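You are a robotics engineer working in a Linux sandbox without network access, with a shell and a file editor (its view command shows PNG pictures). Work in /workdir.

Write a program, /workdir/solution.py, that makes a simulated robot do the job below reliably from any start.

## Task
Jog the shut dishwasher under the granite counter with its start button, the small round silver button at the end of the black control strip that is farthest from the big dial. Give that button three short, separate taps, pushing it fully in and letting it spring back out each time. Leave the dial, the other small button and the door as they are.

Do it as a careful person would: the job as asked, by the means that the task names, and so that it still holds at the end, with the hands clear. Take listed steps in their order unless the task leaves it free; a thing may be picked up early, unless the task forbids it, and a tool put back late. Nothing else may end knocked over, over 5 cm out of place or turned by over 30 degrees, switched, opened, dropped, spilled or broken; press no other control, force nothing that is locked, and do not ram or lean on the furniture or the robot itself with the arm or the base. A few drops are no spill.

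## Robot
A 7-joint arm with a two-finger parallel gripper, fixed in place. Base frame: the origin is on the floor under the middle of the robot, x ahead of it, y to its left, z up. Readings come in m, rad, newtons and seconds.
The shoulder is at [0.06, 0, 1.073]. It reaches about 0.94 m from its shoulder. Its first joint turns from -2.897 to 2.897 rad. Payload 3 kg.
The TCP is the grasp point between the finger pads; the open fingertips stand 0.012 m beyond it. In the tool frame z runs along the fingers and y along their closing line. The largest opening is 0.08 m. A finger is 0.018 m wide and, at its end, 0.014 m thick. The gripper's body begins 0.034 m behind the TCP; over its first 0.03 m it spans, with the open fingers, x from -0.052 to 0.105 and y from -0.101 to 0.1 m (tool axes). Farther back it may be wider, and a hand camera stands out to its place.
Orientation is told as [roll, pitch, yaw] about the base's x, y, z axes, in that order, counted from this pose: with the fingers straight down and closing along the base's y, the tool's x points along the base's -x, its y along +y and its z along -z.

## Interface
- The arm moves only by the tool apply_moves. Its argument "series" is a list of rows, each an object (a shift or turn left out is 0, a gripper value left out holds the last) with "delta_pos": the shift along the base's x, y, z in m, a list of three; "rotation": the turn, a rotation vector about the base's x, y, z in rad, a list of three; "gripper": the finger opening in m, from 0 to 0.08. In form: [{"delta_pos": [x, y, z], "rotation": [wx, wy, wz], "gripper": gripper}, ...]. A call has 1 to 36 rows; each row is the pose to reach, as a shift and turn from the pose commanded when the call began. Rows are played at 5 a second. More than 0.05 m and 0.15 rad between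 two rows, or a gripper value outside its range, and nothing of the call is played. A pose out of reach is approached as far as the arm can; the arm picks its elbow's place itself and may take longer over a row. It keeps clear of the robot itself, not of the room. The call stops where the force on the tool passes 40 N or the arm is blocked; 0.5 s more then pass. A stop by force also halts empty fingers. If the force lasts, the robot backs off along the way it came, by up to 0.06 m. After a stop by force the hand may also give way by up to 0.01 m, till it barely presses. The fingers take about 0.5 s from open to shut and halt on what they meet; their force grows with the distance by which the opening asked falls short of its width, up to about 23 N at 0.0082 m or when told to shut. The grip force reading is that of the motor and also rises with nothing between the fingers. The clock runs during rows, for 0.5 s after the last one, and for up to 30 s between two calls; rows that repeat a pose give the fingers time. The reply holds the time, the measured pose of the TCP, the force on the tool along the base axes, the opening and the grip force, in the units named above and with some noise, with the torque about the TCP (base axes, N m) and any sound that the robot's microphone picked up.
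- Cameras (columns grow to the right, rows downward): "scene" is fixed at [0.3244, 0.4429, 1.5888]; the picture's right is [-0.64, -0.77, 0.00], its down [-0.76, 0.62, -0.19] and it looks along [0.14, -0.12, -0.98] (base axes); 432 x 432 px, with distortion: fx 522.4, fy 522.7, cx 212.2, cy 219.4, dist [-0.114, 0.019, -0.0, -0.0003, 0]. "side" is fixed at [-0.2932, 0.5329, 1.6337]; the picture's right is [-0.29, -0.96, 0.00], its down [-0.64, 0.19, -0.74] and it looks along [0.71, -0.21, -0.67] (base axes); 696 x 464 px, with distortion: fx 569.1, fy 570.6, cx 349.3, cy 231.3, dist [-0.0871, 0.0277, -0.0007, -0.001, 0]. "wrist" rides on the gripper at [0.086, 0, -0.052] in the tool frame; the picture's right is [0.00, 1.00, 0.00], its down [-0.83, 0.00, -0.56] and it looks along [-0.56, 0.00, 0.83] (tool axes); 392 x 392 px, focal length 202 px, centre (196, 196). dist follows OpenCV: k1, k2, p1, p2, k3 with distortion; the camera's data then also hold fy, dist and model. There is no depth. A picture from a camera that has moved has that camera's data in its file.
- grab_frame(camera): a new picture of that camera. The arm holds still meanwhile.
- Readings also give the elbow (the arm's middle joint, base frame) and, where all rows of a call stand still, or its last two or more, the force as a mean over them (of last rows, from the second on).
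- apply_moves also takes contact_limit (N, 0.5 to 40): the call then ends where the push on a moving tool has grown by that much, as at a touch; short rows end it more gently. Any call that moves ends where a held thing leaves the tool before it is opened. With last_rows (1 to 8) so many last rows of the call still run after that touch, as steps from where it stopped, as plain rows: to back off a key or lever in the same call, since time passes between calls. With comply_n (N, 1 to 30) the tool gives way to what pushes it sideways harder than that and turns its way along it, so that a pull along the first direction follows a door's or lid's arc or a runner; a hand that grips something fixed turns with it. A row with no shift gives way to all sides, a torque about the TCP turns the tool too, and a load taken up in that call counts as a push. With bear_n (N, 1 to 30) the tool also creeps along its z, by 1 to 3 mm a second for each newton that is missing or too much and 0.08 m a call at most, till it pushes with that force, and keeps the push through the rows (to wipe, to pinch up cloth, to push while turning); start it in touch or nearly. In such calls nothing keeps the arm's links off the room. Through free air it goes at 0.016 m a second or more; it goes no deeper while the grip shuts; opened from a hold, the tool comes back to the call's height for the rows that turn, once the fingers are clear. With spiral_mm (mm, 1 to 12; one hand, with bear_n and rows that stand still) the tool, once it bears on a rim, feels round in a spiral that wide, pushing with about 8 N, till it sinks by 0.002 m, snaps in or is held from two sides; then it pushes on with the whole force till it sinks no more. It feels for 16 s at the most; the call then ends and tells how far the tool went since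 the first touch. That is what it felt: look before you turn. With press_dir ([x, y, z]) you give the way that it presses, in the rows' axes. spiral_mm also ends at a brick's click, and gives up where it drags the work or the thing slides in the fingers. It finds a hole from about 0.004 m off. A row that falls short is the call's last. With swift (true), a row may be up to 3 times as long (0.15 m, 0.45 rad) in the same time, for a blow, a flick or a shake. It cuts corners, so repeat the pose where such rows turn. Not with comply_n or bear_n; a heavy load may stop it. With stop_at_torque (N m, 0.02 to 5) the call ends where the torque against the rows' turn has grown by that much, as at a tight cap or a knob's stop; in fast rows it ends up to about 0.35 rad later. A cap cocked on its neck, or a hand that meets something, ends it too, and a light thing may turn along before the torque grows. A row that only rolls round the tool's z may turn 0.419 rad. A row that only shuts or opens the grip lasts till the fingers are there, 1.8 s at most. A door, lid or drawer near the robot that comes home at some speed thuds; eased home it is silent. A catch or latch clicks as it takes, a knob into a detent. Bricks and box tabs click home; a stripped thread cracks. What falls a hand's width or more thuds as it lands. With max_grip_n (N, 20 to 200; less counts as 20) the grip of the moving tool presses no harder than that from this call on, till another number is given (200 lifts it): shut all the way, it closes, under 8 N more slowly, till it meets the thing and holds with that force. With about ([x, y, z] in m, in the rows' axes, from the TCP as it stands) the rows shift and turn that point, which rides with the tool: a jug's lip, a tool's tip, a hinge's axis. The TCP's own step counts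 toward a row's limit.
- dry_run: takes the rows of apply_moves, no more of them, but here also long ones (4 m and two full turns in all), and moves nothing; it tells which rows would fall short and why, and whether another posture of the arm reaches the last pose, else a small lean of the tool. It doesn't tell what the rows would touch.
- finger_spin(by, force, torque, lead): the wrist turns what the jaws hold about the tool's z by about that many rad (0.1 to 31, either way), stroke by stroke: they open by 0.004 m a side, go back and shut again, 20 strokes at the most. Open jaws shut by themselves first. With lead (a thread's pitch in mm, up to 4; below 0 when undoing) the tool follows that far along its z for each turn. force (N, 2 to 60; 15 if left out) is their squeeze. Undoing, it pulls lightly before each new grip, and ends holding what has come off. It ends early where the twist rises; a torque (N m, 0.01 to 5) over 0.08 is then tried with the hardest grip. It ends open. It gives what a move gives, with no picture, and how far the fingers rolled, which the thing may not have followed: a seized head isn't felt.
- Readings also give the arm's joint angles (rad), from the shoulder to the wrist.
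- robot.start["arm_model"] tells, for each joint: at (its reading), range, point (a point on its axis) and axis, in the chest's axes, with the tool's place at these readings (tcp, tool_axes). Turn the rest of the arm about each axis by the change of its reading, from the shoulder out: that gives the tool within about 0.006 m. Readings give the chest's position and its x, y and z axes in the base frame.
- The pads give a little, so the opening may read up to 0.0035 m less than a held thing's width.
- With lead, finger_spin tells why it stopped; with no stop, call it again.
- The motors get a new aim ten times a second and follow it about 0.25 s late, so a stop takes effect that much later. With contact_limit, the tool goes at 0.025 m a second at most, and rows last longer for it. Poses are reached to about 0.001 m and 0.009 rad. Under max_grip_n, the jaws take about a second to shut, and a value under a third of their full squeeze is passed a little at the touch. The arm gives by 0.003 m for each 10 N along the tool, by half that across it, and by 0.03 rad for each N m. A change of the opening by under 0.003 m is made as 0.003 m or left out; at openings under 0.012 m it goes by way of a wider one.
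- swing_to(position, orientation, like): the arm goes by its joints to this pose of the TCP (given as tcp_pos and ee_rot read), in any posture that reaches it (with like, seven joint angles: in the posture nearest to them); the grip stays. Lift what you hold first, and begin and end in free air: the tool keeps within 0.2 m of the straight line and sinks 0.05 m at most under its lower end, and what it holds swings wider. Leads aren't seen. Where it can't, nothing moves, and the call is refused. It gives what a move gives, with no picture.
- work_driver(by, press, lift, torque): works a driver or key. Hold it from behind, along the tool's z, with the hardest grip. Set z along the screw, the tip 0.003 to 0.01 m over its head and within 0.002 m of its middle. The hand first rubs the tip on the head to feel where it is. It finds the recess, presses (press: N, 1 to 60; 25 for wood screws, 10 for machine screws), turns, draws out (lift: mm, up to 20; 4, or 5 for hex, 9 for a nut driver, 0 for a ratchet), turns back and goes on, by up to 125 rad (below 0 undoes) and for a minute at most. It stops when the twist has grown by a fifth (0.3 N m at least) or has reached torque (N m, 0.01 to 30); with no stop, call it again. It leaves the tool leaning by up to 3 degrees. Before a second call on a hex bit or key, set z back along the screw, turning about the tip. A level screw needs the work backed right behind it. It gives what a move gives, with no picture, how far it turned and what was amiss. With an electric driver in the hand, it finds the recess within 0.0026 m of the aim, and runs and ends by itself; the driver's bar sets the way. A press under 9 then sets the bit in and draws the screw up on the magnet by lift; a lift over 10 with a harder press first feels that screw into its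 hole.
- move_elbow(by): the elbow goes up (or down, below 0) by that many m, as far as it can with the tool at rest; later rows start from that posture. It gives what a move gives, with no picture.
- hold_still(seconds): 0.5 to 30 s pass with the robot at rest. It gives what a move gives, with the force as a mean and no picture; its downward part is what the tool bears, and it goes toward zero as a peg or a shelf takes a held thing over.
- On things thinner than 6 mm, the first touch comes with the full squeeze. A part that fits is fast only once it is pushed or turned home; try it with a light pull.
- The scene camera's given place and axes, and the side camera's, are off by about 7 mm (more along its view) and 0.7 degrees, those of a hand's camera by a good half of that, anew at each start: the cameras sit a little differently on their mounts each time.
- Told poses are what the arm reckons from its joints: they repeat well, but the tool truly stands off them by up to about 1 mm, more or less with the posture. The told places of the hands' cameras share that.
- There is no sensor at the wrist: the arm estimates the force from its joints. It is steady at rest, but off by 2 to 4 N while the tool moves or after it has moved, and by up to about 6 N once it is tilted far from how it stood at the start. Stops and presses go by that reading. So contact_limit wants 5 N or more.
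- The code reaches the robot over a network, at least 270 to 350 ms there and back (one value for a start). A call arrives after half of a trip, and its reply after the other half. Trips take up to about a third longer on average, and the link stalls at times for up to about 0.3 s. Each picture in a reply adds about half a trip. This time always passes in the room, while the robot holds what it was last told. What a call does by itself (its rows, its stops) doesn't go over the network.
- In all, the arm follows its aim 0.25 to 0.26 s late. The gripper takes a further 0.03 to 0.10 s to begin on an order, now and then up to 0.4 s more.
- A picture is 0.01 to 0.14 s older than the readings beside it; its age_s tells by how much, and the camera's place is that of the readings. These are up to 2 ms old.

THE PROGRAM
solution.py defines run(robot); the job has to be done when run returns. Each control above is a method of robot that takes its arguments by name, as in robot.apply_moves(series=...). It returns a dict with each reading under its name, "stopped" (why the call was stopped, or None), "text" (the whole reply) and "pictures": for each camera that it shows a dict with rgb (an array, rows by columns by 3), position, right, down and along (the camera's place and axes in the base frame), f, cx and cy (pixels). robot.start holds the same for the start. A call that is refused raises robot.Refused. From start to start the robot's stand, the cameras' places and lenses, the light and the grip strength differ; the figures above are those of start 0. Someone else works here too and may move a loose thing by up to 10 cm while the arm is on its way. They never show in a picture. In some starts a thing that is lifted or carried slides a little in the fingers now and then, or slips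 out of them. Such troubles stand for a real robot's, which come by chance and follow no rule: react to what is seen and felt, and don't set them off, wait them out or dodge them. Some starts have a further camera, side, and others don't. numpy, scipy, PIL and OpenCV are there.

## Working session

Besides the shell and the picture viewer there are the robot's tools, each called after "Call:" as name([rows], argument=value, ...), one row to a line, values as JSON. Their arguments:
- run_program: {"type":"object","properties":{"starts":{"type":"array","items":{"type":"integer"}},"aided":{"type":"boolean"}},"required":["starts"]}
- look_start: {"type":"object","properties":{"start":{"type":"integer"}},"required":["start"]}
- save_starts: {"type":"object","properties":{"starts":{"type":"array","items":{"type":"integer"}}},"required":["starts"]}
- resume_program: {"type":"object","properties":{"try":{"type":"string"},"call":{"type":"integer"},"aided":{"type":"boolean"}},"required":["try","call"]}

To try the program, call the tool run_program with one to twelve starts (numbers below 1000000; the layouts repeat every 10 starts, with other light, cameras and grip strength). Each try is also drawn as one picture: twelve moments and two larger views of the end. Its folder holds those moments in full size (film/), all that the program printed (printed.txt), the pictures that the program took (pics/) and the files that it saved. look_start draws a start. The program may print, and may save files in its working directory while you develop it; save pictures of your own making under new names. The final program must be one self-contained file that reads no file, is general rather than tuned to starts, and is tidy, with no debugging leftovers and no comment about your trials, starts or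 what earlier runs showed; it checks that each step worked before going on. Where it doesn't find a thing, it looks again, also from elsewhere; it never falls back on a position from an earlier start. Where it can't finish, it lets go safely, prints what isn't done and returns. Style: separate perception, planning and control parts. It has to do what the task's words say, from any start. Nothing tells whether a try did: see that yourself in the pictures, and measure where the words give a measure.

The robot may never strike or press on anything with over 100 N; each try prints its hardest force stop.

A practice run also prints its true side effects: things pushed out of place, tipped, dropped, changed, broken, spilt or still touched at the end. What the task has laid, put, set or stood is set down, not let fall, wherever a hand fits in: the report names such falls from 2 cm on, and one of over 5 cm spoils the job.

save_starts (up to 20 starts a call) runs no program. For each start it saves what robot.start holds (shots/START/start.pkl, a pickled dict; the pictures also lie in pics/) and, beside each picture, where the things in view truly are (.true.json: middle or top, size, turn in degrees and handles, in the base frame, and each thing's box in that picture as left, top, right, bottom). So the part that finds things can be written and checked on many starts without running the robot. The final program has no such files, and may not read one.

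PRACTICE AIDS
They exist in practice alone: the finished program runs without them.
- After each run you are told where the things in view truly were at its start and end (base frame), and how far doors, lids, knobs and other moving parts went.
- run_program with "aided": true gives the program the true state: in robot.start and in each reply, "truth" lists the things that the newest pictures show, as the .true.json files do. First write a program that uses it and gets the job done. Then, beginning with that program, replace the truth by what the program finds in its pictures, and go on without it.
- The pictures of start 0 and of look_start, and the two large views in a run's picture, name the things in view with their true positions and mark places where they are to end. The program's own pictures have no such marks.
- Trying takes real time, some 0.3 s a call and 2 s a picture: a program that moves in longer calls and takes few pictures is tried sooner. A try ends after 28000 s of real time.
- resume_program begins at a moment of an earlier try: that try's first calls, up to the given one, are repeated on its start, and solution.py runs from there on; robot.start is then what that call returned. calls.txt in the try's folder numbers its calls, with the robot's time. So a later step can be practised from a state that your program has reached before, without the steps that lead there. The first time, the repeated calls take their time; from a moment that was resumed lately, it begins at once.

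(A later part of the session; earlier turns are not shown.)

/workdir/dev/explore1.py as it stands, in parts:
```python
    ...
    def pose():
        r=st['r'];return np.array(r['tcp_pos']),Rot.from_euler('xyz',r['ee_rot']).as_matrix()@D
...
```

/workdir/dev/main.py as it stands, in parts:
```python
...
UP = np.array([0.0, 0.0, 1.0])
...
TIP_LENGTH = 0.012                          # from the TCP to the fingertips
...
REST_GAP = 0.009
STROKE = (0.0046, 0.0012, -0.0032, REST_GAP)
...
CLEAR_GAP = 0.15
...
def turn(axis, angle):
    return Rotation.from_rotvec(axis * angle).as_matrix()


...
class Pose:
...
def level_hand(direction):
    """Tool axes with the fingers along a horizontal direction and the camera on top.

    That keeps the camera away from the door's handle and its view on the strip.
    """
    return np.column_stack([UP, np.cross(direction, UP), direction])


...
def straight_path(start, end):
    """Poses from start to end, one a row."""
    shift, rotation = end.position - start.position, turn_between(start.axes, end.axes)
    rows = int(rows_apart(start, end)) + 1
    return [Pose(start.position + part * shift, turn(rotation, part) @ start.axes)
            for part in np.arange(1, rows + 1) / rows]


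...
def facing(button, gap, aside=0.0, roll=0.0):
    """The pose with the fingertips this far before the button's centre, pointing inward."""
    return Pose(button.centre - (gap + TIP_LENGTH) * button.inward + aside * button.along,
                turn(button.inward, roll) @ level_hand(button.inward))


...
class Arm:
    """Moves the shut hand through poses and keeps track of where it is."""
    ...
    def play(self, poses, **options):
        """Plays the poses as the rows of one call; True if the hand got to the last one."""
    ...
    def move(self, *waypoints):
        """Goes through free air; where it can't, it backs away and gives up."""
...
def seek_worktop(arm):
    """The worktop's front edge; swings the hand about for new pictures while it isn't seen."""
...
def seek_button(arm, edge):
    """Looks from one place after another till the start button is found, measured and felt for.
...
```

```bash
cd /workdir && cat runs/018_start12/calls.txt; ls runs/018_start12 runs/018_start12/film; tail -12 runs/010_start2/log.txt; tail -12 runs/010_start0/log.txt
```

```text
1 5.6 s apply_moves
2 10.3 s apply_moves
3 10.7 s grab_frame
4 13.1 s apply_moves
5 13.4 s grab_frame
6 16.4 s apply_moves
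7 16.7 s grab_frame
8 18.8 s apply_moves
9 19.4 s grab_frame
10 21.9 s apply_moves
11 22.2 s grab_frame
12 25.8 s apply_moves
13 26.1 s grab_frame
14 28.6 s apply_moves
15 29.1 s grab_frame
16 30.8 s apply_moves
17 35.1 s apply_moves
18 36.5 s apply_moves
19 37.8 s apply_moves
20 39.3 s apply_moves
21 41.0 s apply_moves
22 42.6 s apply_moves
23 44.7 s apply_moves
24 45.8 s apply_moves
runs/018_start12:
calls.txt
film
film.png
pics
printed.txt
solution.py

runs/018_start12/film:
00_0s.png
01_6s.png
02_6s.png
03_11s.png
04_16s.png
05_22s.png
06_22s.png
07_29s.png
08_35s.png
09_41s.png
10_41s.png
11_46s.png
24.8 11 [0.5542, 0.4059, 0.7922] [0.9, -3.6, 3.5] [1.12, 0.86, -0.2, 2.0, -2.12, 1.28, -0.77] []
27.4 6 [0.5938, 0.402, 0.791] [0.5, -3.3, 5.1] [1.01, 0.89, -0.15, 1.92, -2.19, 1.27, -0.2] []
29.5 3 [0.6056, 0.4325, 0.7915] [1.6, -3.0, 3.8] [1.0, 0.93, -0.14, 1.81, -2.17, 1.24, -0.26] []
33.7 23 [0.6267, 0.4325, 0.7914] [-0.4, -4.0, 5.3] [0.98, 0.96, -0.15, 1.75, -2.18, 1.21, -0.27] ['stopped in row 16: the force on the tool changed by as much ']
35.1 9 [0.6267, 0.4327, 0.7916] [0.5, -2.4, 5.4] [0.98, 0.96, -0.15, 1.75, -2.18, 1.21, -0.27] ['stopped in row 2: the force on the tool changed by as much a']
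36.3 2 [0.6054, 0.4321, 0.79] [-0.3, -3.1, 4.6] [1.0, 0.94, -0.14, 1.81, -2.17, 1.24, -0.26] []
37.8 3 [0.6167, 0.4031, 0.7914] [0.6, -3.1, 4.8] [0.98, 0.92, -0.17, 1.86, -2.21, 1.23, -0.21] []
39.6 5 [0.6177, 0.4024, 0.7906] [1.3, -3.5, 2.8] [0.98, 0.92, -0.17, 1.86, -2.21, 1.23, -0.21] ['heard: click']
41.5 5 [0.6178, 0.4027, 0.7917] [1.9, -2.1, 2.8] [0.98, 0.92, -0.17, 1.86, -2.21, 1.23, -0.21] ['heard: click']
43.3 5 [0.6169, 0.4035, 0.7908] [1.0, -2.5, 4.1] [0.98, 0.92, -0.17, 1.86, -2.21, 1.23, -0.21] ['heard: click']
44.7 2 [0.5935, 0.402, 0.7918] [0.3, -3.6, 4.4] [1.01, 0.88, -0.16, 1.92, -2.19, 1.27, -0.2] []
47.1 5 [0.4737, 0.4008, 0.7902] [0.5, -3.5, 4.1] [1.15, 0.79, -0.07, 2.16, -2.04, 1.44, -0.15] []
25.2 12 [0.5046, 0.45, 0.7921] [1.9, 1.2, 2.9] [1.26, 0.88, -0.21, 1.96, -1.94, 1.31, -0.83] []
28.1 7 [0.5476, 0.4523, 0.7918] [2.5, 0.9, 1.1] [1.16, 0.91, -0.18, 1.87, -2.01, 1.27, -0.26] []
30.2 3 [0.559, 0.481, 0.792] [2.6, 0.8, 3.1] [1.15, 0.96, -0.17, 1.76, -1.99, 1.25, -0.32] []
34.0 24 [0.5771, 0.4807, 0.7921] [2.8, 0.7, 3.3] [1.13, 0.98, -0.18, 1.72, -2.0, 1.23, -0.33] ['stopped in row 15: the force on the tool changed by as much ']
35.5 12 [0.5771, 0.4808, 0.7921] [3.2, 1.0, 3.1] [1.13, 0.98, -0.18, 1.72, -2.0, 1.23, -0.33] ['stopped in row 3: the force on the tool changed by as much a']
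36.7 2 [0.5597, 0.482, 0.7918] [3.1, 1.0, 2.6] [1.15, 0.96, -0.17, 1.75, -1.99, 1.25, -0.33] []
38.3 3 [0.5672, 0.4518, 0.7919] [1.7, 0.9, 1.7] [1.14, 0.93, -0.2, 1.83, -2.03, 1.24, -0.27] []
40.2 5 [0.567, 0.4521, 0.7918] [3.9, 0.9, 1.4] [1.14, 0.93, -0.2, 1.83, -2.03, 1.25, -0.27] ['heard: click']
42.0 5 [0.5667, 0.452, 0.7915] [2.6, 1.8, 2.4] [1.14, 0.93, -0.2, 1.83, -2.03, 1.25, -0.27] ['heard: click']
44.0 5 [0.5662, 0.4518, 0.792] [3.1, 0.6, 2.1] [1.14, 0.93, -0.2, 1.83, -2.03, 1.25, -0.27] ['heard: click']
45.3 2 [0.547, 0.4518, 0.7921] [2.2, 1.5, 2.4] [1.17, 0.91, -0.18, 1.87, -2.01, 1.27, -0.26] []
47.7 5 [0.4277, 0.4536, 0.7914] [3.8, 2.3, 3.2] [1.3, 0.82, -0.09, 2.06, -1.86, 1.43, -0.22] []
```

View /workdir/runs/018_start12/film.png

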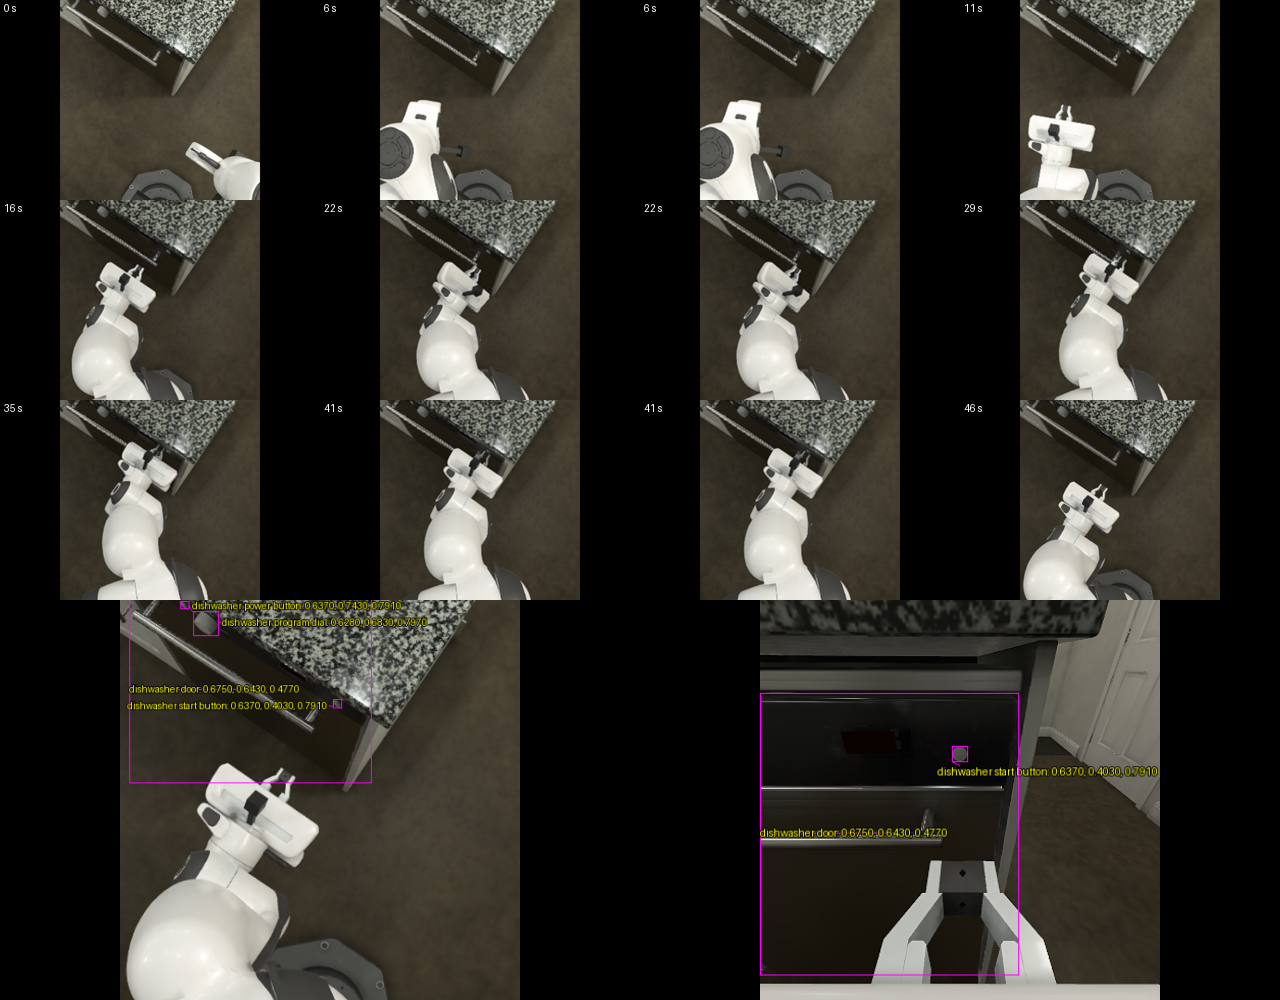

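```bash
cd /workdir && cat > solution.py <<'E'
def run(robot):
    print(robot.start["text"])
E
```

```text
(no output)
```

Call:
resume_program(try="018_start12", call=22, aided=true)

```text
start 12: the program ran to its end; ended at 43 s after 0 calls; force stops 1, the hardest at 40 N; side effects: dishwasher start was pressed out of turn; dishwasher start is still touched; picture: runs/019_start12/film.png
truly, at the start (base frame, m): dishwasher start button middle [0.637, 0.403, 0.791], slid to -0.0 (shut 0.0, open 0.002)
truly, at the end (base frame, m): dishwasher start button middle [0.638, 0.403, 0.791], slid to 0.0018 (shut 0.0, open 0.002); cereal bowl middle [0.8, 0.51, 0.954], turned 180.0 degrees; dishwasher program dial middle [0.627, 0.683, 0.797], turned to 0.0 degrees (shut 0.0, open 240.0); dishwasher power button middle [0.636, 0.743, 0.791], slid to -0.0 (shut 0.0, open 0.002); dishwasher door middle [0.674, 0.643, 0.477], turned to 0.1 degrees (shut 0.0, open 88.0)
truly, parts that move: dishwasher start button slides from 0 (shut) to 2 (open) mm: -0 at the start, -0 to 1.8 on the way, 1.8 at the end; dishwasher program dial turns from 0 (shut) to 240 (open) degrees: 0 at the start, 0 to 0 on the way, 0 at the end; dishwasher power button slides from 0 (shut) to 2 (open) mm: -0 at the start, -0 to -0 on the way, -0 at the end; dishwasher door turns from 0 (shut) to 88 (open) degrees: -0 at the start, -0 to 0.1 on the way, 0.1 at the end
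time: 42.6
tcp_pos: [0.6237, 0.3991, 0.7908]
ee_rot: [2.009, 1.571, -1.142]
contact_force: [-0.6, 1.2, -6.8]
ft_torque: [-0.27, -0.75, -0.14]
width: 0.0008
grip_force: 1.6
joint angles: [0.829, 0.911, -0.017, 1.852, -2.276, 1.309, -0.278]
elbow: [0.264, 0.2202, 1.201]
joints allow a turn about the tool's z of: [2.793, -3.491]
chest position: [-0.0004, -0.0004, 1.0731]
chest axes: [[1.0, 0.0, 0.0002], [0.0, 1.0, 0.0003], [-0.0002, -0.0003, 1.0]]
heard: click
stops so far: 1, the hardest at 40 N
stopped in row 4: the force on the tool passed its limit at 40 N (the readings are from after the stop); the commanded pose is now the measured one
```

Call:
resume_program(try="018_start12", call=21, aided=true)

```text
start 12: the program ran to its end; ended at 41 s after 0 calls; force stops 0; side effects: dishwasher start was pressed out of turn; picture: runs/020_start12/film.png
truly, at the start (base frame, m): dishwasher start button middle [0.637, 0.403, 0.791], slid to -0.0 (shut 0.0, open 0.002)
truly, at the end (base frame, m): dishwasher start button middle [0.637, 0.403, 0.791], slid to -0.0 (shut 0.0, open 0.002); cereal bowl middle [0.8, 0.51, 0.954], turned 180.0 degrees; dishwasher program dial middle [0.628, 0.683, 0.797], turned to 0.0 degrees (shut 0.0, open 240.0); dishwasher power button middle [0.637, 0.743, 0.791], slid to -0.0 (shut 0.0, open 0.002); dishwasher door middle [0.675, 0.643, 0.477], turned to -0.0 degrees (shut 0.0, open 88.0)
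truly, parts that move: dishwasher start button slides from 0 (shut) to 2 (open) mm: -0 at the start, -0 to -0 on the way, -0 at the end; dishwasher program dial turns from 0 (shut) to 240 (open) degrees: 0 at the start, 0 to 0 on the way, 0 at the end; dishwasher power button slides from 0 (shut) to 2 (open) mm: -0 at the start, -0 to -0 on the way, -0 at the end; dishwasher door turns from 0 (shut) to 88 (open) degrees: -0 at the start, -0 to -0 on the way, -0 at the end
time: 41.0
tcp_pos: [0.6186, 0.4023, 0.7913]
ee_rot: [-2.766, 1.571, 0.368]
contact_force: [3.2, 3.9, -6.2]
ft_torque: [-0.25, -0.84, -0.4]
width: 0.0
grip_force: 18.7
joint angles: [0.834, 0.906, -0.01, 1.861, -2.271, 1.318, -0.278]
elbow: [0.262, 0.2212, 1.203]
joints allow a turn about the tool's z of: [2.793, -3.491]
chest position: [-0.0002, -0.0001, 1.0731]
chest axes: [[1.0, 0.0, 0.0], [0.0, 1.0, 0.0], [0.0, 0.0, 1.0]]
heard: click
```

Call:
resume_program(try="018_start12", call=18, aided=true)

```text
start 12: the program ran to its end; ended at 37 s after 0 calls; force stops 0; side effects: dishwasher door is still touched; picture: runs/021_start12/film.png
truly, at the start (base frame, m): dishwasher start button middle [0.637, 0.403, 0.791], slid to -0.0 (shut 0.0, open 0.002)
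truly, at the end (base frame, m): dishwasher start button middle [0.637, 0.403, 0.791], slid to -0.0 (shut 0.0, open 0.002); cereal bowl middle [0.8, 0.51, 0.954], turned 180.0 degrees; dishwasher program dial middle [0.628, 0.683, 0.797], turned to 0.0 degrees (shut 0.0, open 240.0); dishwasher power button middle [0.637, 0.743, 0.791], slid to -0.0 (shut 0.0, open 0.002); dishwasher door middle [0.675, 0.643, 0.477], turned to -0.0 degrees (shut 0.0, open 88.0)
truly, parts that move: dishwasher start button slides from 0 (shut) to 2 (open) mm: -0 at the start, -0 to -0 on the way, -0 at the end; dishwasher program dial turns from 0 (shut) to 240 (open) degrees: 0 at the start, 0 to 0 on the way, 0 at the end; dishwasher power button slides from 0 (shut) to 2 (open) mm: -0 at the start, -0 to -0 on the way, -0 at the end; dishwasher door turns from 0 (shut) to 88 (open) degrees: -0 at the start, -0 to -0 on the way, -0 at the end
time: 36.5
tcp_pos: [0.627, 0.4315, 0.7914]
ee_rot: [-2.897, 1.571, 0.237]
contact_force: [0.8, 3.6, -5.0]
ft_torque: [-0.25, -0.75, -0.25]
width: 0.0
grip_force: 18.7
joint angles: [0.833, 0.953, 0.01, 1.758, -2.251, 1.299, -0.337]
elbow: [0.265, 0.2272, 1.189]
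joints allow a turn about the tool's z of: [2.793, -3.491]
chest position: [-0.0002, -0.0001, 1.0731]
chest axes: [[1.0, 0.0, 0.0], [0.0, 1.0, 0.0], [0.0, 0.0, 1.0]]
stopped in row 3: the force on the tool changed by as much as was asked; the commanded pose now lies on the row's line, as far along as the tool got
```

Call:
resume_program(try="018_start12", call=20, aided=true)

```text
start 12: the program ran to its end; ended at 40 s after 0 calls; force stops 0; side effects: none; picture: runs/022_start12/film.png
truly, at the start (base frame, m): dishwasher start button middle [0.637, 0.403, 0.791], slid to -0.0 (shut 0.0, open 0.002)
truly, at the end (base frame, m): dishwasher start button middle [0.637, 0.403, 0.791], slid to -0.0 (shut 0.0, open 0.002); cereal bowl middle [0.8, 0.51, 0.954], turned 180.0 degrees; dishwasher program dial middle [0.628, 0.683, 0.797], turned to 0.0 degrees (shut 0.0, open 240.0); dishwasher power button middle [0.637, 0.743, 0.791], slid to -0.0 (shut 0.0, open 0.002); dishwasher door middle [0.675, 0.643, 0.477], turned to -0.0 degrees (shut 0.0, open 88.0)
truly, parts that move: dishwasher start button slides from 0 (shut) to 2 (open) mm: -0 at the start, -0 to -0 on the way, -0 at the end; dishwasher program dial turns from 0 (shut) to 240 (open) degrees: 0 at the start, 0 to 0 on the way, 0 at the end; dishwasher power button slides from 0 (shut) to 2 (open) mm: -0 at the start, -0 to -0 on the way, -0 at the end; dishwasher door turns from 0 (shut) to 88 (open) degrees: -0 at the start, -0 to -0 on the way, -0 at the end
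time: 39.3
tcp_pos: [0.6186, 0.4028, 0.7916]
ee_rot: [-2.628, 1.571, 0.506]
contact_force: [1.4, 4.5, -6.2]
ft_torque: [-0.34, -0.63, -0.25]
width: 0.0
grip_force: 18.7
joint angles: [0.833, 0.906, -0.009, 1.861, -2.271, 1.318, -0.279]
elbow: [0.262, 0.2212, 1.203]
joints allow a turn about the tool's z of: [2.793, -3.491]
chest position: [-0.0002, -0.0001, 1.0731]
chest axes: [[1.0, 0.0, 0.0], [0.0, 1.0, 0.0], [0.0, 0.0, 1.0]]
```

```bash
cd /workdir && cat > dev/stress.py <<'E'


import time
def run(robot):
    rng=np.random.default_rng(SEED)
    arm=Arm(robot)
    inward=np.array([1.,0,0]);along=np.array([0,1.,0])
    rest=arm.pose.position.copy()
    tip0=rest+TIP_LENGTH*inward+REST_GAP*inward   # strip, on the button's axis
    for name,(aside,up,pitch,yaw,stroke,calls) in VARIANTS.items():
        n=stops=clicks=0
        for c in range(calls):
            R=turn(UP,yaw+rng.normal()*.008)@turn(along,pitch+rng.normal()*.003)@level_hand(inward)
            off=(aside+rng.normal()*.0007)*along+(up+rng.normal()*.0007)*UP+rng.normal()*.0003*inward
            P=lambda g:Pose(tip0+off-g*inward-TIP_LENGTH*R[:,2],R)
            rows=straight_path(arm.pose,P(stroke[-1]));k0=len(rows)
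            k=(36-k0)//len(stroke)
            arm.play(rows+[P(g) for g in stroke]*k)
            r=arm.reading
            if r['stopped']:
                row=int(r['stopped'].split('row ')[1].split(':')[0]);n+=(row-k0-1)//len(stroke)+1;stops+=1
                print('  ',name,r['time'],'row',(row-k0-1)%len(stroke)+1,'off',(off*1e3).round(1),'R',R[:,2].round(4),'at',((np.array(r['tcp_pos'])-P(0).position)*1e3).round(1),r['contact_force'],r['stopped'].split('limit')[-1][:9])
                arm.play(straight_path(arm.pose,P(.015))*1+[P(.015)]*3)
            else: n+=k
            clicks+=str(r.get('heard')).count('click')
        print(name,'strokes',n,'stops',stops,'clicks',clicks,'heard',r.get('heard'),'t',r['time'])
E
cat dev/main.py dev/stress.py > solution.py; cat >> solution.py <<'E'
SEED=1
VARIANTS={'base':(0,0,0,0,STROKE,50)}
E
```

```text
(no output)
```

Call:
resume_program(try="018_start12", call=20, aided=true)

```text
start 12: the program ran to its end; ended at 410 s after 54 calls; force stops 4, the hardest at 40 N; side effects: none; picture: runs/023_start12/film.png
truly, at the start (base frame, m): dishwasher start button middle [0.637, 0.403, 0.791], slid to -0.0 (shut 0.0, open 0.002)
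truly, at the end (base frame, m): dishwasher start button middle [0.637, 0.403, 0.791], slid to -0.0 (shut 0.0, open 0.002); cereal bowl middle [0.8, 0.51, 0.954], turned 180.0 degrees; dishwasher program dial middle [0.628, 0.683, 0.797], turned to 0.0 degrees (shut 0.0, open 240.0); dishwasher power button middle [0.637, 0.743, 0.791], slid to -0.0 (shut 0.0, open 0.002); dishwasher door middle [0.675, 0.643, 0.477], turned to -0.0 degrees (shut 0.0, open 88.0)
truly, parts that move: dishwasher start button slides from 0 (shut) to 2 (open) mm: -0 at the start, -0 to 1.9 on the way, -0 at the end; dishwasher program dial turns from 0 (shut) to 240 (open) degrees: 0 at the start, 0 to 0 on the way, 0 at the end; dishwasher power button slides from 0 (shut) to 2 (open) mm: -0 at the start, -0 to -0 on the way, -0 at the end; dishwasher door turns from 0 (shut) to 88 (open) degrees: -0 at the start, -0 to -0 on the way, -0 at the end
   base 96.0 row 4 off [ 0.  -1.2  0.1] R [1.     0.0053 0.0015] at [-4.4  0.6 -0.8] [0.9, 3.2, -5.2]  at 40 N 
   base 176.7 row 4 off [ 0.3 -0.1 -0.2] R [ 1.e+00  7.e-03 -8.e-04] at [-3.3  0.9 -0.3] [-0.6, 2.8, -4.4]  at 40 N 
   base 258.5 row 4 off [-0.3  0.3  0.2] R [ 1.0e+00 -3.4e-03  7.0e-04] at [-2.8  0.4 -0.5] [0.2, 2.8, -5.0]  at 40 N 
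   base 347.9 row 4 off [-0.1  1.3 -0.7] R [ 1.0e+00 -2.0e-04  3.8e-03] at [-2.8  0.2 -0.2] [-1.3, 5.0, -5.6]  at 40 N 
base strokes 386 stops 4 clicks 280 heard click, click, click, click, click t 409.8
```

```bash
cd /workdir && python3 - <<'E'
s=open('dev/stress.py').read()
s=s.replace("(aside,up,pitch,yaw,stroke,calls) in","(aside,up,pitch,yaw,stroke,calls,opt) in").replace("for g in stroke]*k)","for g in stroke]*k,**opt)").replace("r['stopped'].split('limit')[-1][:9])","r['stopped'][38:68])")
open('dev/stress.py','w').write(s)
E
cat dev/main.py dev/stress.py > solution.py; cat >> solution.py <<'E'
SEED=2
S2=(0.0046,0.0012,-0.0032,0.0012,0.0055,0.009)
VARIANTS={f'lim{l}':(0,0,0,0,S2,4,dict(contact_limit=l)) for l in (9,12,15,19,24,30)}
E
```

```text
(no output)
```

Call:
resume_program(try="018_start12", call=20, aided=true)

```text
start 12: the program ran to its end; ended at 165 s after 37 calls; force stops 0; side effects: none; picture: runs/024_start12/film.png
truly, at the start (base frame, m): dishwasher start button middle [0.637, 0.403, 0.791], slid to -0.0 (shut 0.0, open 0.002)
truly, at the end (base frame, m): dishwasher start button middle [0.637, 0.403, 0.791], slid to -0.0 (shut 0.0, open 0.002); cereal bowl middle [0.8, 0.51, 0.954], turned 180.0 degrees; dishwasher program dial middle [0.628, 0.683, 0.797], turned to 0.0 degrees (shut 0.0, open 240.0); dishwasher power button middle [0.637, 0.743, 0.791], slid to -0.0 (shut 0.0, open 0.002); dishwasher door middle [0.675, 0.643, 0.477], turned to -0.0 degrees (shut 0.0, open 88.0)
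truly, parts that move: dishwasher start button slides from 0 (shut) to 2 (open) mm: -0 at the start, -0 to 1.7 on the way, -0 at the end; dishwasher program dial turns from 0 (shut) to 240 (open) degrees: 0 at the start, 0 to 0 on the way, 0 at the end; dishwasher power button slides from 0 (shut) to 2 (open) mm: -0 at the start, -0 to -0 on the way, -0 at the end; dishwasher door turns from 0 (shut) to 88 (open) degrees: -0 at the start, -0 to -0 on the way, -0 at the end
   lim9 41.2 row 4 off [ 0.5 -0.3 -1.7] R [1.     0.0015 0.0016] at [-3.9 -0.5 -0.5] [-0.5, 3.0, -3.9] l changed by as much as was as
   lim9 44.8 row 4 off [-0.2  0.5  0.2] R [1.     0.0092 0.001 ] at [-2.9  0.3 -0.3] [-1.0, 4.4, -4.8] l changed by as much as was as
   lim9 48.5 row 4 off [ 0.1 -0.2 -0.6] R [1.0e+00 7.8e-03 9.0e-04] at [-3.1  0.2 -0.5] [-1.9, 4.3, -4.1] l changed by as much as was as
   lim9 52.1 row 4 off [-0.3 -0.4  0.1] R [ 1.0e+00 -8.0e-04 -1.6e-03] at [-2.8 -0.4  0.5] [-0.7, 4.1, -5.0] l changed by as much as was as
lim9 strokes 4 stops 4 clicks 4 heard click t 52.1
   lim12 55.6 row 4 off [-0.3  0.2  0.3] R [ 1.0e+00  6.7e-03 -6.0e-04] at [-2.9 -0.1  0.5] [-1.1, 5.0, -5.0] l changed by as much as was as
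   lim12 59.4 row 5 off [-0.5 -1.1 -1.2] R [ 1.      0.0063 -0.0062] at [-2.5  0.5 -0.4] [-0.5, 4.2, -3.9] l changed by as much as was as
   lim12 63.1 row 4 off [0.1 0.8 0.5] R [ 1.0e+00  6.7e-03 -4.0e-04] at [-3.2 -0.3 -0.2] [-0.4, 4.5, -5.0] l changed by as much as was as
   lim12 66.8 row 4 off [-0.1  0.6 -0.8] R [1.0e+00 2.3e-03 5.0e-04] at [-2.9  0.5 -0.3] [-0.6, 3.6, -4.4] l changed by as much as was as
lim12 strokes 4 stops 4 clicks 4 heard click t 66.8
   lim15 70.5 row 4 off [-0.2 -0.5 -0.8] R [ 1.      0.0019 -0.0054] at [-2.9  0.4  0.4] [-0.2, 3.7, -3.8] l changed by as much as was as
   lim15 74.1 row 4 off [ 0.3  0.9 -1.3] R [1.0e+00 7.8e-03 7.0e-04] at [-3.6 -0.3  0.1] [-0.3, 3.3, -5.5] l changed by as much as was as
   lim15 77.8 row 4 off [0.  0.1 0.9] R [1.     0.0083 0.0043] at [-3.2  0.5 -0.5] [-1.1, 3.4, -5.6] l changed by as much as was as
   lim15 81.6 row 4 off [-0.2  0.2 -0.2] R [ 0.9999  0.008  -0.0071] at [-3.   0.  -0.7] [-1.3, 3.7, -4.4] l changed by as much as was as
lim15 strokes 4 stops 4 clicks 4 heard click t 81.6
   lim19 85.3 row 4 off [ 0.2 -0.1 -0.1] R [1.0e+00 5.2e-03 6.0e-04] at [-3.1  0.5  0.2] [-2.3, 2.8, -4.3] l changed by as much as was as
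lim19 strokes 16 stops 1 clicks 16 heard click, click, click, click, click t 108.3
lim24 strokes 20 stops 0 clicks 20 heard click, click, click, click, click t 136.6
lim30 strokes 20 stops 0 clicks 20 heard click, click, click, click, click t 164.9
```

```bash
cd /workdir && cat > dev/stress.py <<'E'


def run(robot):
    rng=np.random.default_rng(int(abs(robot.start['tcp_pos'][0])*1e4))
    arm=Arm(robot)
    button, ahead, strip = seek_button(arm, seek_worktop(arm))
    arm.move(facing(button, strip + REST_GAP))
    inward,along=button.inward,button.along
    tip0=button.centre-strip*inward   # strip, on the button's axis
    print('inward',inward.round(4),'tip0',tip0.round(4))
    for name,(aside,up,pitch,yaw,lead,stroke,calls,opt) in VARIANTS.items():
        n=stops=0
        for c in range(calls):
            R=turn(UP,yaw+rng.normal()*.008)@turn(along,pitch+rng.normal()*.003)@level_hand(inward)
            off=(rng.normal()*.0005)*along+(rng.normal()*.0005)*UP+rng.normal()*.0003*inward
            # the tool point (up, aside, TIP_LENGTH) is put on the button's axis
            P=lambda g:Pose(tip0+off-(g+lead)*inward-R@np.array([up,aside,TIP_LENGTH]),R)
            rows=straight_path(arm.pose,P(stroke[-1]));k0=len(rows)
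            k=(36-k0)//len(stroke)
            arm.play(rows+[P(g) for g in stroke]*k,**opt)
            r=arm.reading
            if r['stopped']:
                row=int(r['stopped'].split('row ')[1].split(':')[0]);n+=(row-k0-1)//len(stroke)+1;stops+=1
                print('  ',name,r['time'],'row',(row-k0-1)%len(stroke)+1,'off',(off*1e3).round(1),'R',R[:,2].round(4),'at',((np.array(r['tcp_pos'])-P(0).position)*1e3).round(1),r['contact_force'],r['stopped'][38:68])
                arm.play(straight_path(arm.pose,P(.015))*1+[P(.015)]*3)
            else: n+=k
        print(name,'strokes',n,'stops',stops,'last heard',str(r.get('heard')).count('click'))
    arm.move(facing(button, CLEAR_GAP))
E
cat dev/main.py dev/stress.py > solution.py; cat >> solution.py <<'E'
VARIANTS={'base':(0,0,0,0,0,STROKE,8,{}),
'one':(0.010,0,0,0,0,STROKE,8,{}),
'yaw':(0,0,0,0.08,0.0007,STROKE,8,{}),
'edge':(0,0.008,0.12,0,0,STROKE,8,{}),
'light':(0,0,0,0,0,(0.0050,0.0020,-0.0010,REST_GAP),8,{})}
E
```

```text
(no output)
```

Call:
run_program(starts=[12,0,1,8,23,27,177,2], aided=true)

```text
start 12: the program ran to its end; ended at 341 s after 62 calls; force stops 1, the hardest at 40 N; side effects: none; picture: runs/025_start12/film.png
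truly, at the start (base frame, m): dishwasher start button middle [0.637, 0.403, 0.791], slid to -0.0 (shut 0.0, open 0.002)
truly, at the end (base frame, m): dishwasher start button middle [0.637, 0.403, 0.791], slid to -0.0 (shut 0.0, open 0.002); dishwasher program dial middle [0.628, 0.683, 0.797], turned to 0.0 degrees (shut 0.0, open 240.0); dishwasher power button middle [0.637, 0.743, 0.791], slid to -0.0 (shut 0.0, open 0.002); cereal bowl middle [0.8, 0.51, 0.954], turned 180.0 degrees; dishwasher door middle [0.675, 0.643, 0.477], turned to -0.0 degrees (shut 0.0, open 88.0)
truly, parts that move: dishwasher start button slides from 0 (shut) to 2 (open) mm: -0 at the start, -0 to 1.8 on the way, -0 at the end; dishwasher program dial turns from 0 (shut) to 240 (open) degrees: 0 at the start, 0 to 0 on the way, 0 at the end; dishwasher power button slides from 0 (shut) to 2 (open) mm: -0 at the start, -0 to -0 on the way, -0 at the end; dishwasher door turns from 0 (shut) to 88 (open) degrees: -0 at the start, -0 to -0 on the way, -0 at the end
inward [ 1.    -0.005  0.   ] tip0 [0.6389 0.4022 0.7912]
base strokes 64 stops 0 last heard 8
one strokes 64 stops 0 last heard 8
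yaw strokes 64 stops 0 last heard 8
   edge 262.2 row 4 off [-0.   0.1  0.2] R [ 0.9922  0.0064 -0.1242] at [-2.   0.1 -1. ] [-1.4, 3.2, -4.3] ol passed its limit at 40 N (t
edge strokes 61 stops 1 last heard 8
light strokes 64 stops 0 last heard 8

start 0: the program ran to its end; ended at 338 s after 63 calls; force stops 2, the hardest at 40 N; side effects: none; picture: runs/025_start0/film.png
truly, at the start (base frame, m): dishwasher start button middle [0.587, 0.453, 0.791], slid to -0.0 (shut 0.0, open 0.002)
truly, at the end (base frame, m): dishwasher start button middle [0.587, 0.453, 0.791], slid to -0.0 (shut 0.0, open 0.002); dishwasher program dial middle [0.578, 0.733, 0.797], turned to 0.0 degrees (shut 0.0, open 240.0); dishwasher power button middle [0.587, 0.793, 0.791], slid to -0.0 (shut 0.0, open 0.002); cereal bowl middle [0.75, 0.56, 0.954], turned 180.0 degrees; dishwasher door middle [0.625, 0.693, 0.477], turned to -0.0 degrees (shut 0.0, open 88.0)
truly, parts that move: dishwasher start button slides from 0 (shut) to 2 (open) mm: -0 at the start, -0 to 1.5 on the way, -0 at the end; dishwasher program dial turns from 0 (shut) to 240 (open) degrees: 0 at the start, 0 to 0 on the way, 0 at the end; dishwasher power button slides from 0 (shut) to 2 (open) mm: -0 at the start, -0 to -0 on the way, -0 at the end; dishwasher door turns from 0 (shut) to 88 (open) degrees: -0 at the start, -0 to -0 on the way, -0 at the end
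inward [ 0.9999 -0.0142  0.    ] tip0 [0.5887 0.4516 0.7919]
base strokes 64 stops 0 last heard 8
   one 109.3 row 3 off [-0.  -0.3 -0.1] R [ 0.9999 -0.0119 -0.0029] at [-2.9 -0.3 -0.2] [1.8, 1.6, 3.6] ol passed its limit at 40 N (t
one strokes 59 stops 1 last heard 8
yaw strokes 64 stops 0 last heard 8
   edge 259.3 row 4 off [ 0.3  0.3 -0.3] R [ 0.9927 -0.0119 -0.1201] at [-2.1  0.1 -0.5] [0.7, 0.6, 1.0] ol passed its limit at 40 N (t
edge strokes 62 stops 1 last heard 8
light strokes 64 stops 0 last heard 8

start 1: the program ran to its end; ended at 345 s after 62 calls; force stops 2, the hardest at 40 N; side effects: none; picture: runs/025_start1/film.png
truly, at the start (base frame, m): dishwasher start button middle [0.687, 0.353, 0.791], slid to -0.0 (shut 0.0, open 0.002)
truly, at the end (base frame, m): dishwasher start button middle [0.687, 0.353, 0.791], slid to -0.0 (shut 0.0, open 0.002); dishwasher program dial middle [0.678, 0.633, 0.797], turned to 0.0 degrees (shut 0.0, open 240.0); dishwasher power button middle [0.687, 0.693, 0.791], slid to -0.0 (shut 0.0, open 0.002); cereal bowl middle [0.85, 0.46, 0.954], turned 180.0 degrees; dishwasher door middle [0.725, 0.593, 0.477], turned to -0.0 degrees (shut 0.0, open 88.0)
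truly, parts that move: dishwasher start button slides from 0 (shut) to 2 (open) mm: -0 at the start, -0 to 1.6 on the way, -0 at the end; dishwasher program dial turns from 0 (shut) to 240 (open) degrees: 0 at the start, 0 to 0 on the way, 0 at the end; dishwasher power button slides from 0 (shut) to 2 (open) mm: -0 at the start, -0 to -0 on the way, -0 at the end; dishwasher door turns from 0 (shut) to 88 (open) degrees: -0 at the start, -0 to 0.1 on the way, -0 at the end
inward [ 1.     -0.0031  0.    ] tip0 [0.6886 0.3536 0.7913]
base strokes 64 stops 0 last heard 8
one strokes 64 stops 0 last heard 8
yaw strokes 64 stops 0 last heard 8
edge strokes 64 stops 0 last heard 8
   light 319.5 row 4 off [0.1 1.1 0.4] R [ 1.     -0.0048  0.0059] at [-3.4  4.4  0.2] [-3.1, 2.8, 3.1] ol passed its limit at 40 N (t
light strokes 64 stops 1 last heard 8

start 8: the program ran to its end; ended at 337 s after 61 calls; force stops 0; side effects: none; picture: runs/025_start8/film.png
truly, at the start (base frame, m): dishwasher start button middle [0.587, 0.353, 0.791], slid to -0.0 (shut 0.0, open 0.002)
truly, at the end (base frame, m): dishwasher start button middle [0.587, 0.353, 0.791], slid to -0.0 (shut 0.0, open 0.002); dishwasher program dial middle [0.578, 0.633, 0.797], turned to 0.0 degrees (shut 0.0, open 240.0); cereal bowl middle [0.75, 0.46, 0.954], turned -180.0 degrees; dishwasher power button middle [0.587, 0.693, 0.791], slid to -0.0 (shut 0.0, open 0.002); dishwasher door middle [0.624, 0.593, 0.477], turned to -0.0 degrees (shut 0.0, open 88.0)
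truly, parts that move: dishwasher start button slides from 0 (shut) to 2 (open) mm: -0 at the start, -0 to -0 on the way, -0 at the end; dishwasher program dial turns from 0 (shut) to 240 (open) degrees: 0 at the start, 0 to 0 on the way, 0 at the end; dishwasher power button slides from 0 (shut) to 2 (open) mm: -0 at the start, -0 to -0 on the way, -0 at the end; dishwasher door turns from 0 (shut) to 88 (open) degrees: -0 at the start, -0 to -0 on the way, -0 at the end
inward [ 0.9999  0.0147 -0.    ] tip0 [0.5892 0.3523 0.7914]
base strokes 64 stops 0 last heard 8
one strokes 64 stops 0 last heard 8
yaw strokes 64 stops 0 last heard 3
edge strokes 64 stops 0 last heard 6
light strokes 64 stops 0 last heard 8

start 23: the program ran to its end; ended at 341 s after 63 calls; force stops 2, the hardest at 40 N; side effects: none; picture: runs/025_start23/film.png
truly, at the start (base frame, m): dishwasher start button middle [0.587, 0.453, 0.791], slid to -0.0 (shut 0.0, open 0.002)
truly, at the end (base frame, m): dishwasher start button middle [0.587, 0.453, 0.791], slid to -0.0 (shut 0.0, open 0.002); dishwasher program dial middle [0.578, 0.733, 0.797], turned to 0.0 degrees (shut 0.0, open 240.0); dishwasher power button middle [0.587, 0.793, 0.791], slid to -0.0 (shut 0.0, open 0.002); dishwasher door middle [0.625, 0.693, 0.477], turned to -0.0 degrees (shut 0.0, open 88.0)
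truly, parts that move: dishwasher start button slides from 0 (shut) to 2 (open) mm: -0 at the start, -0 to 1.6 on the way, -0 at the end; dishwasher program dial turns from 0 (shut) to 240 (open) degrees: 0 at the start, 0 to 0 on the way, 0 at the end; dishwasher power button slides from 0 (shut) to 2 (open) mm: -0 at the start, -0 to -0 on the way, -0 at the end; dishwasher door turns from 0 (shut) to 88 (open) degrees: -0 at the start, -0 to -0 on the way, -0 at the end
inward [ 0.9999  0.0167 -0.    ] tip0 [0.5894 0.4523 0.7915]
   base 61.6 row 4 off [ 0.1 -0.6  0.3] R [ 0.9997  0.0257 -0.0012] at [-2.9  0.7 -0.2] [-6.6, 1.0, -0.3] ol passed its limit at 40 N (t
   base 90.7 row 4 off [ 0.2 -0.4  0.4] R [ 1.0e+00  1.2e-03 -4.0e-04] at [-3.2  0.4 -0.4] [-6.7, 2.3, 0.3] ol passed its limit at 40 N (t
base strokes 61 stops 2 last heard 3
one strokes 64 stops 0 last heard 8
yaw strokes 64 stops 0 last heard 8
edge strokes 64 stops 0 last heard 8
light strokes 64 stops 0 last heard 8

start 27: the program ran to its end; ended at 338 s after 63 calls; force stops 2, the hardest at 40 N; side effects: none; picture: runs/025_start27/film.png
truly, at the start (base frame, m): dishwasher start button middle [0.687, 0.353, 0.791], slid to -0.0 (shut 0.0, open 0.002)
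truly, at the end (base frame, m): dishwasher start button middle [0.687, 0.353, 0.791], slid to -0.0 (shut 0.0, open 0.002); dishwasher program dial middle [0.678, 0.633, 0.797], turned to 0.0 degrees (shut 0.0, open 240.0); cereal bowl middle [0.85, 0.46, 0.954], turned -180.0 degrees; dishwasher power button middle [0.687, 0.693, 0.791], slid to -0.0 (shut 0.0, open 0.002); dishwasher door middle [0.724, 0.593, 0.477], turned to -0.0 degrees (shut 0.0, open 88.0)
truly, parts that move: dishwasher start button slides from 0 (shut) to 2 (open) mm: -0 at the start, -0 to 2 on the way, -0 at the end; dishwasher program dial turns from 0 (shut) to 240 (open) degrees: 0 at the start, 0 to 0 on the way, 0 at the end; dishwasher power button slides from 0 (shut) to 2 (open) mm: -0 at the start, -0 to -0 on the way, -0 at the end; dishwasher door turns from 0 (shut) to 88 (open) degrees: -0 at the start, -0 to 0.1 on the way, -0 at the end
inward [ 1.     -0.0024  0.    ] tip0 [0.6886 0.3525 0.7909]
base strokes 64 stops 0 last heard 8
   one 118.1 row 3 off [-0.1 -0.1  0.4] R [ 1.     -0.0013  0.0027] at [-3.5  1.7 -0.2] [-3.8, 2.0, -2.7] ol passed its limit at 40 N (t
   one 147.1 row 4 off [-0.3 -0.5 -0.3] R [ 1.     -0.0084 -0.0031] at [-1.5  0.9 -0.2] [-5.6, 0.3, -0.5] ol passed its limit at 40 N (t
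one strokes 58 stops 2 last heard 8
yaw strokes 64 stops 0 last heard 8
edge strokes 64 stops 0 last heard 8
light strokes 64 stops 0 last heard 8

start 177: the program ran to its end; ended at 336 s after 63 calls; force stops 2, the hardest at 40 N; side effects: none; picture: runs/025_start177/film.png
truly, at the start (base frame, m): dishwasher start button middle [0.687, 0.353, 0.791], slid to -0.0 (shut 0.0, open 0.002); cereal bowl middle [0.85, 0.46, 0.954], turned 180.0 degrees; dishwasher program dial middle [0.678, 0.633, 0.797], turned to 0.0 degrees (shut 0.0, open 240.0)
truly, at the end (base frame, m): dishwasher start button middle [0.687, 0.353, 0.791], slid to -0.0 (shut 0.0, open 0.002); dishwasher program dial middle [0.678, 0.633, 0.797], turned to 0.0 degrees (shut 0.0, open 240.0); cereal bowl middle [0.85, 0.46, 0.954], turned 180.0 degrees; dishwasher power button middle [0.687, 0.693, 0.791], slid to -0.0 (shut 0.0, open 0.002); dishwasher door middle [0.725, 0.593, 0.477], turned to -0.0 degrees (shut 0.0, open 88.0)
truly, parts that move: dishwasher start button slides from 0 (shut) to 2 (open) mm: -0 at the start, -0 to 1.9 on the way, -0 at the end; dishwasher program dial turns from 0 (shut) to 240 (open) degrees: 0 at the start, 0 to 0 on the way, 0 at the end; dishwasher power button slides from 0 (shut) to 2 (open) mm: -0 at the start, -0 to -0 on the way, -0 at the end; dishwasher door turns from 0 (shut) to 88 (open) degrees: -0 at the start, -0 to -0 on the way, -0 at the end
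inward [ 1.      0.0066 -0.    ] tip0 [0.6892 0.3529 0.7919]
base strokes 64 stops 0 last heard 3
   one 138.4 row 1 off [ 0.4 -1.1 -0.9] R [ 1.      0.0043 -0.0067] at [-3.1 -1.1 -0.3] [-1.8, 2.6, 2.6] ol passed its limit at 40 N (t
one strokes 59 stops 1 last heard 8
yaw strokes 64 stops 0 last heard 8
   edge 257.0 row 4 off [ 0.  -0.8  0.8] R [ 0.9926  0.0048 -0.121 ] at [-2.5  1.1 -0.2] [-2.9, 1.4, 2.9] ol passed its limit at 40 N (t
edge strokes 61 stops 1 last heard 6
light strokes 64 stops 0 last heard 8

start 2: the program ran to its end; ended at 340 s after 61 calls; force stops 0; side effects: none; picture: runs/025_start2/film.png
truly, at the start (base frame, m): dishwasher start button middle [0.637, 0.403, 0.791], slid to -0.0 (shut 0.0, open 0.002)
truly, at the end (base frame, m): dishwasher start button middle [0.637, 0.403, 0.791], slid to -0.0 (shut 0.0, open 0.002); dishwasher program dial middle [0.628, 0.683, 0.797], turned to 0.0 degrees (shut 0.0, open 240.0); dishwasher power button middle [0.637, 0.743, 0.791], slid to -0.0 (shut 0.0, open 0.002); cereal bowl middle [0.8, 0.51, 0.954], turned 180.0 degrees; dishwasher door middle [0.675, 0.643, 0.477], turned to -0.0 degrees (shut 0.0, open 88.0)
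truly, parts that move: dishwasher start button slides from 0 (shut) to 2 (open) mm: -0 at the start, -0 to -0 on the way, -0 at the end; dishwasher program dial turns from 0 (shut) to 240 (open) degrees: 0 at the start, 0 to 0 on the way, 0 at the end; dishwasher power button slides from 0 (shut) to 2 (open) mm: -0 at the start, -0 to -0 on the way, -0 at the end; dishwasher door turns from 0 (shut) to 88 (open) degrees: -0 at the start, -0 to -0 on the way, -0 at the end
inward [ 0.9999  0.0173 -0.    ] tip0 [0.6391 0.403  0.7912]
base strokes 64 stops 0 last heard 8
one strokes 64 stops 0 last heard 8
yaw strokes 64 stops 0 last heard 6
edge strokes 64 stops 0 last heard 8
light strokes 64 stops 0 last heard 8
```

```bash
cd /workdir && cat dev/main.py dev/stress.py > solution.py; cat >> solution.py <<'E'
VARIANTS={
'yaw+':(0,0,0,0.08,0.0007,STROKE,16,{}),
'yaw-':(0,0,0,-0.08,0.0007,STROKE,16,{}),
'yaw15':(0,0,0,0.15,0.0013,STROKE,16,{})}
E
```

```text
(no output)
```

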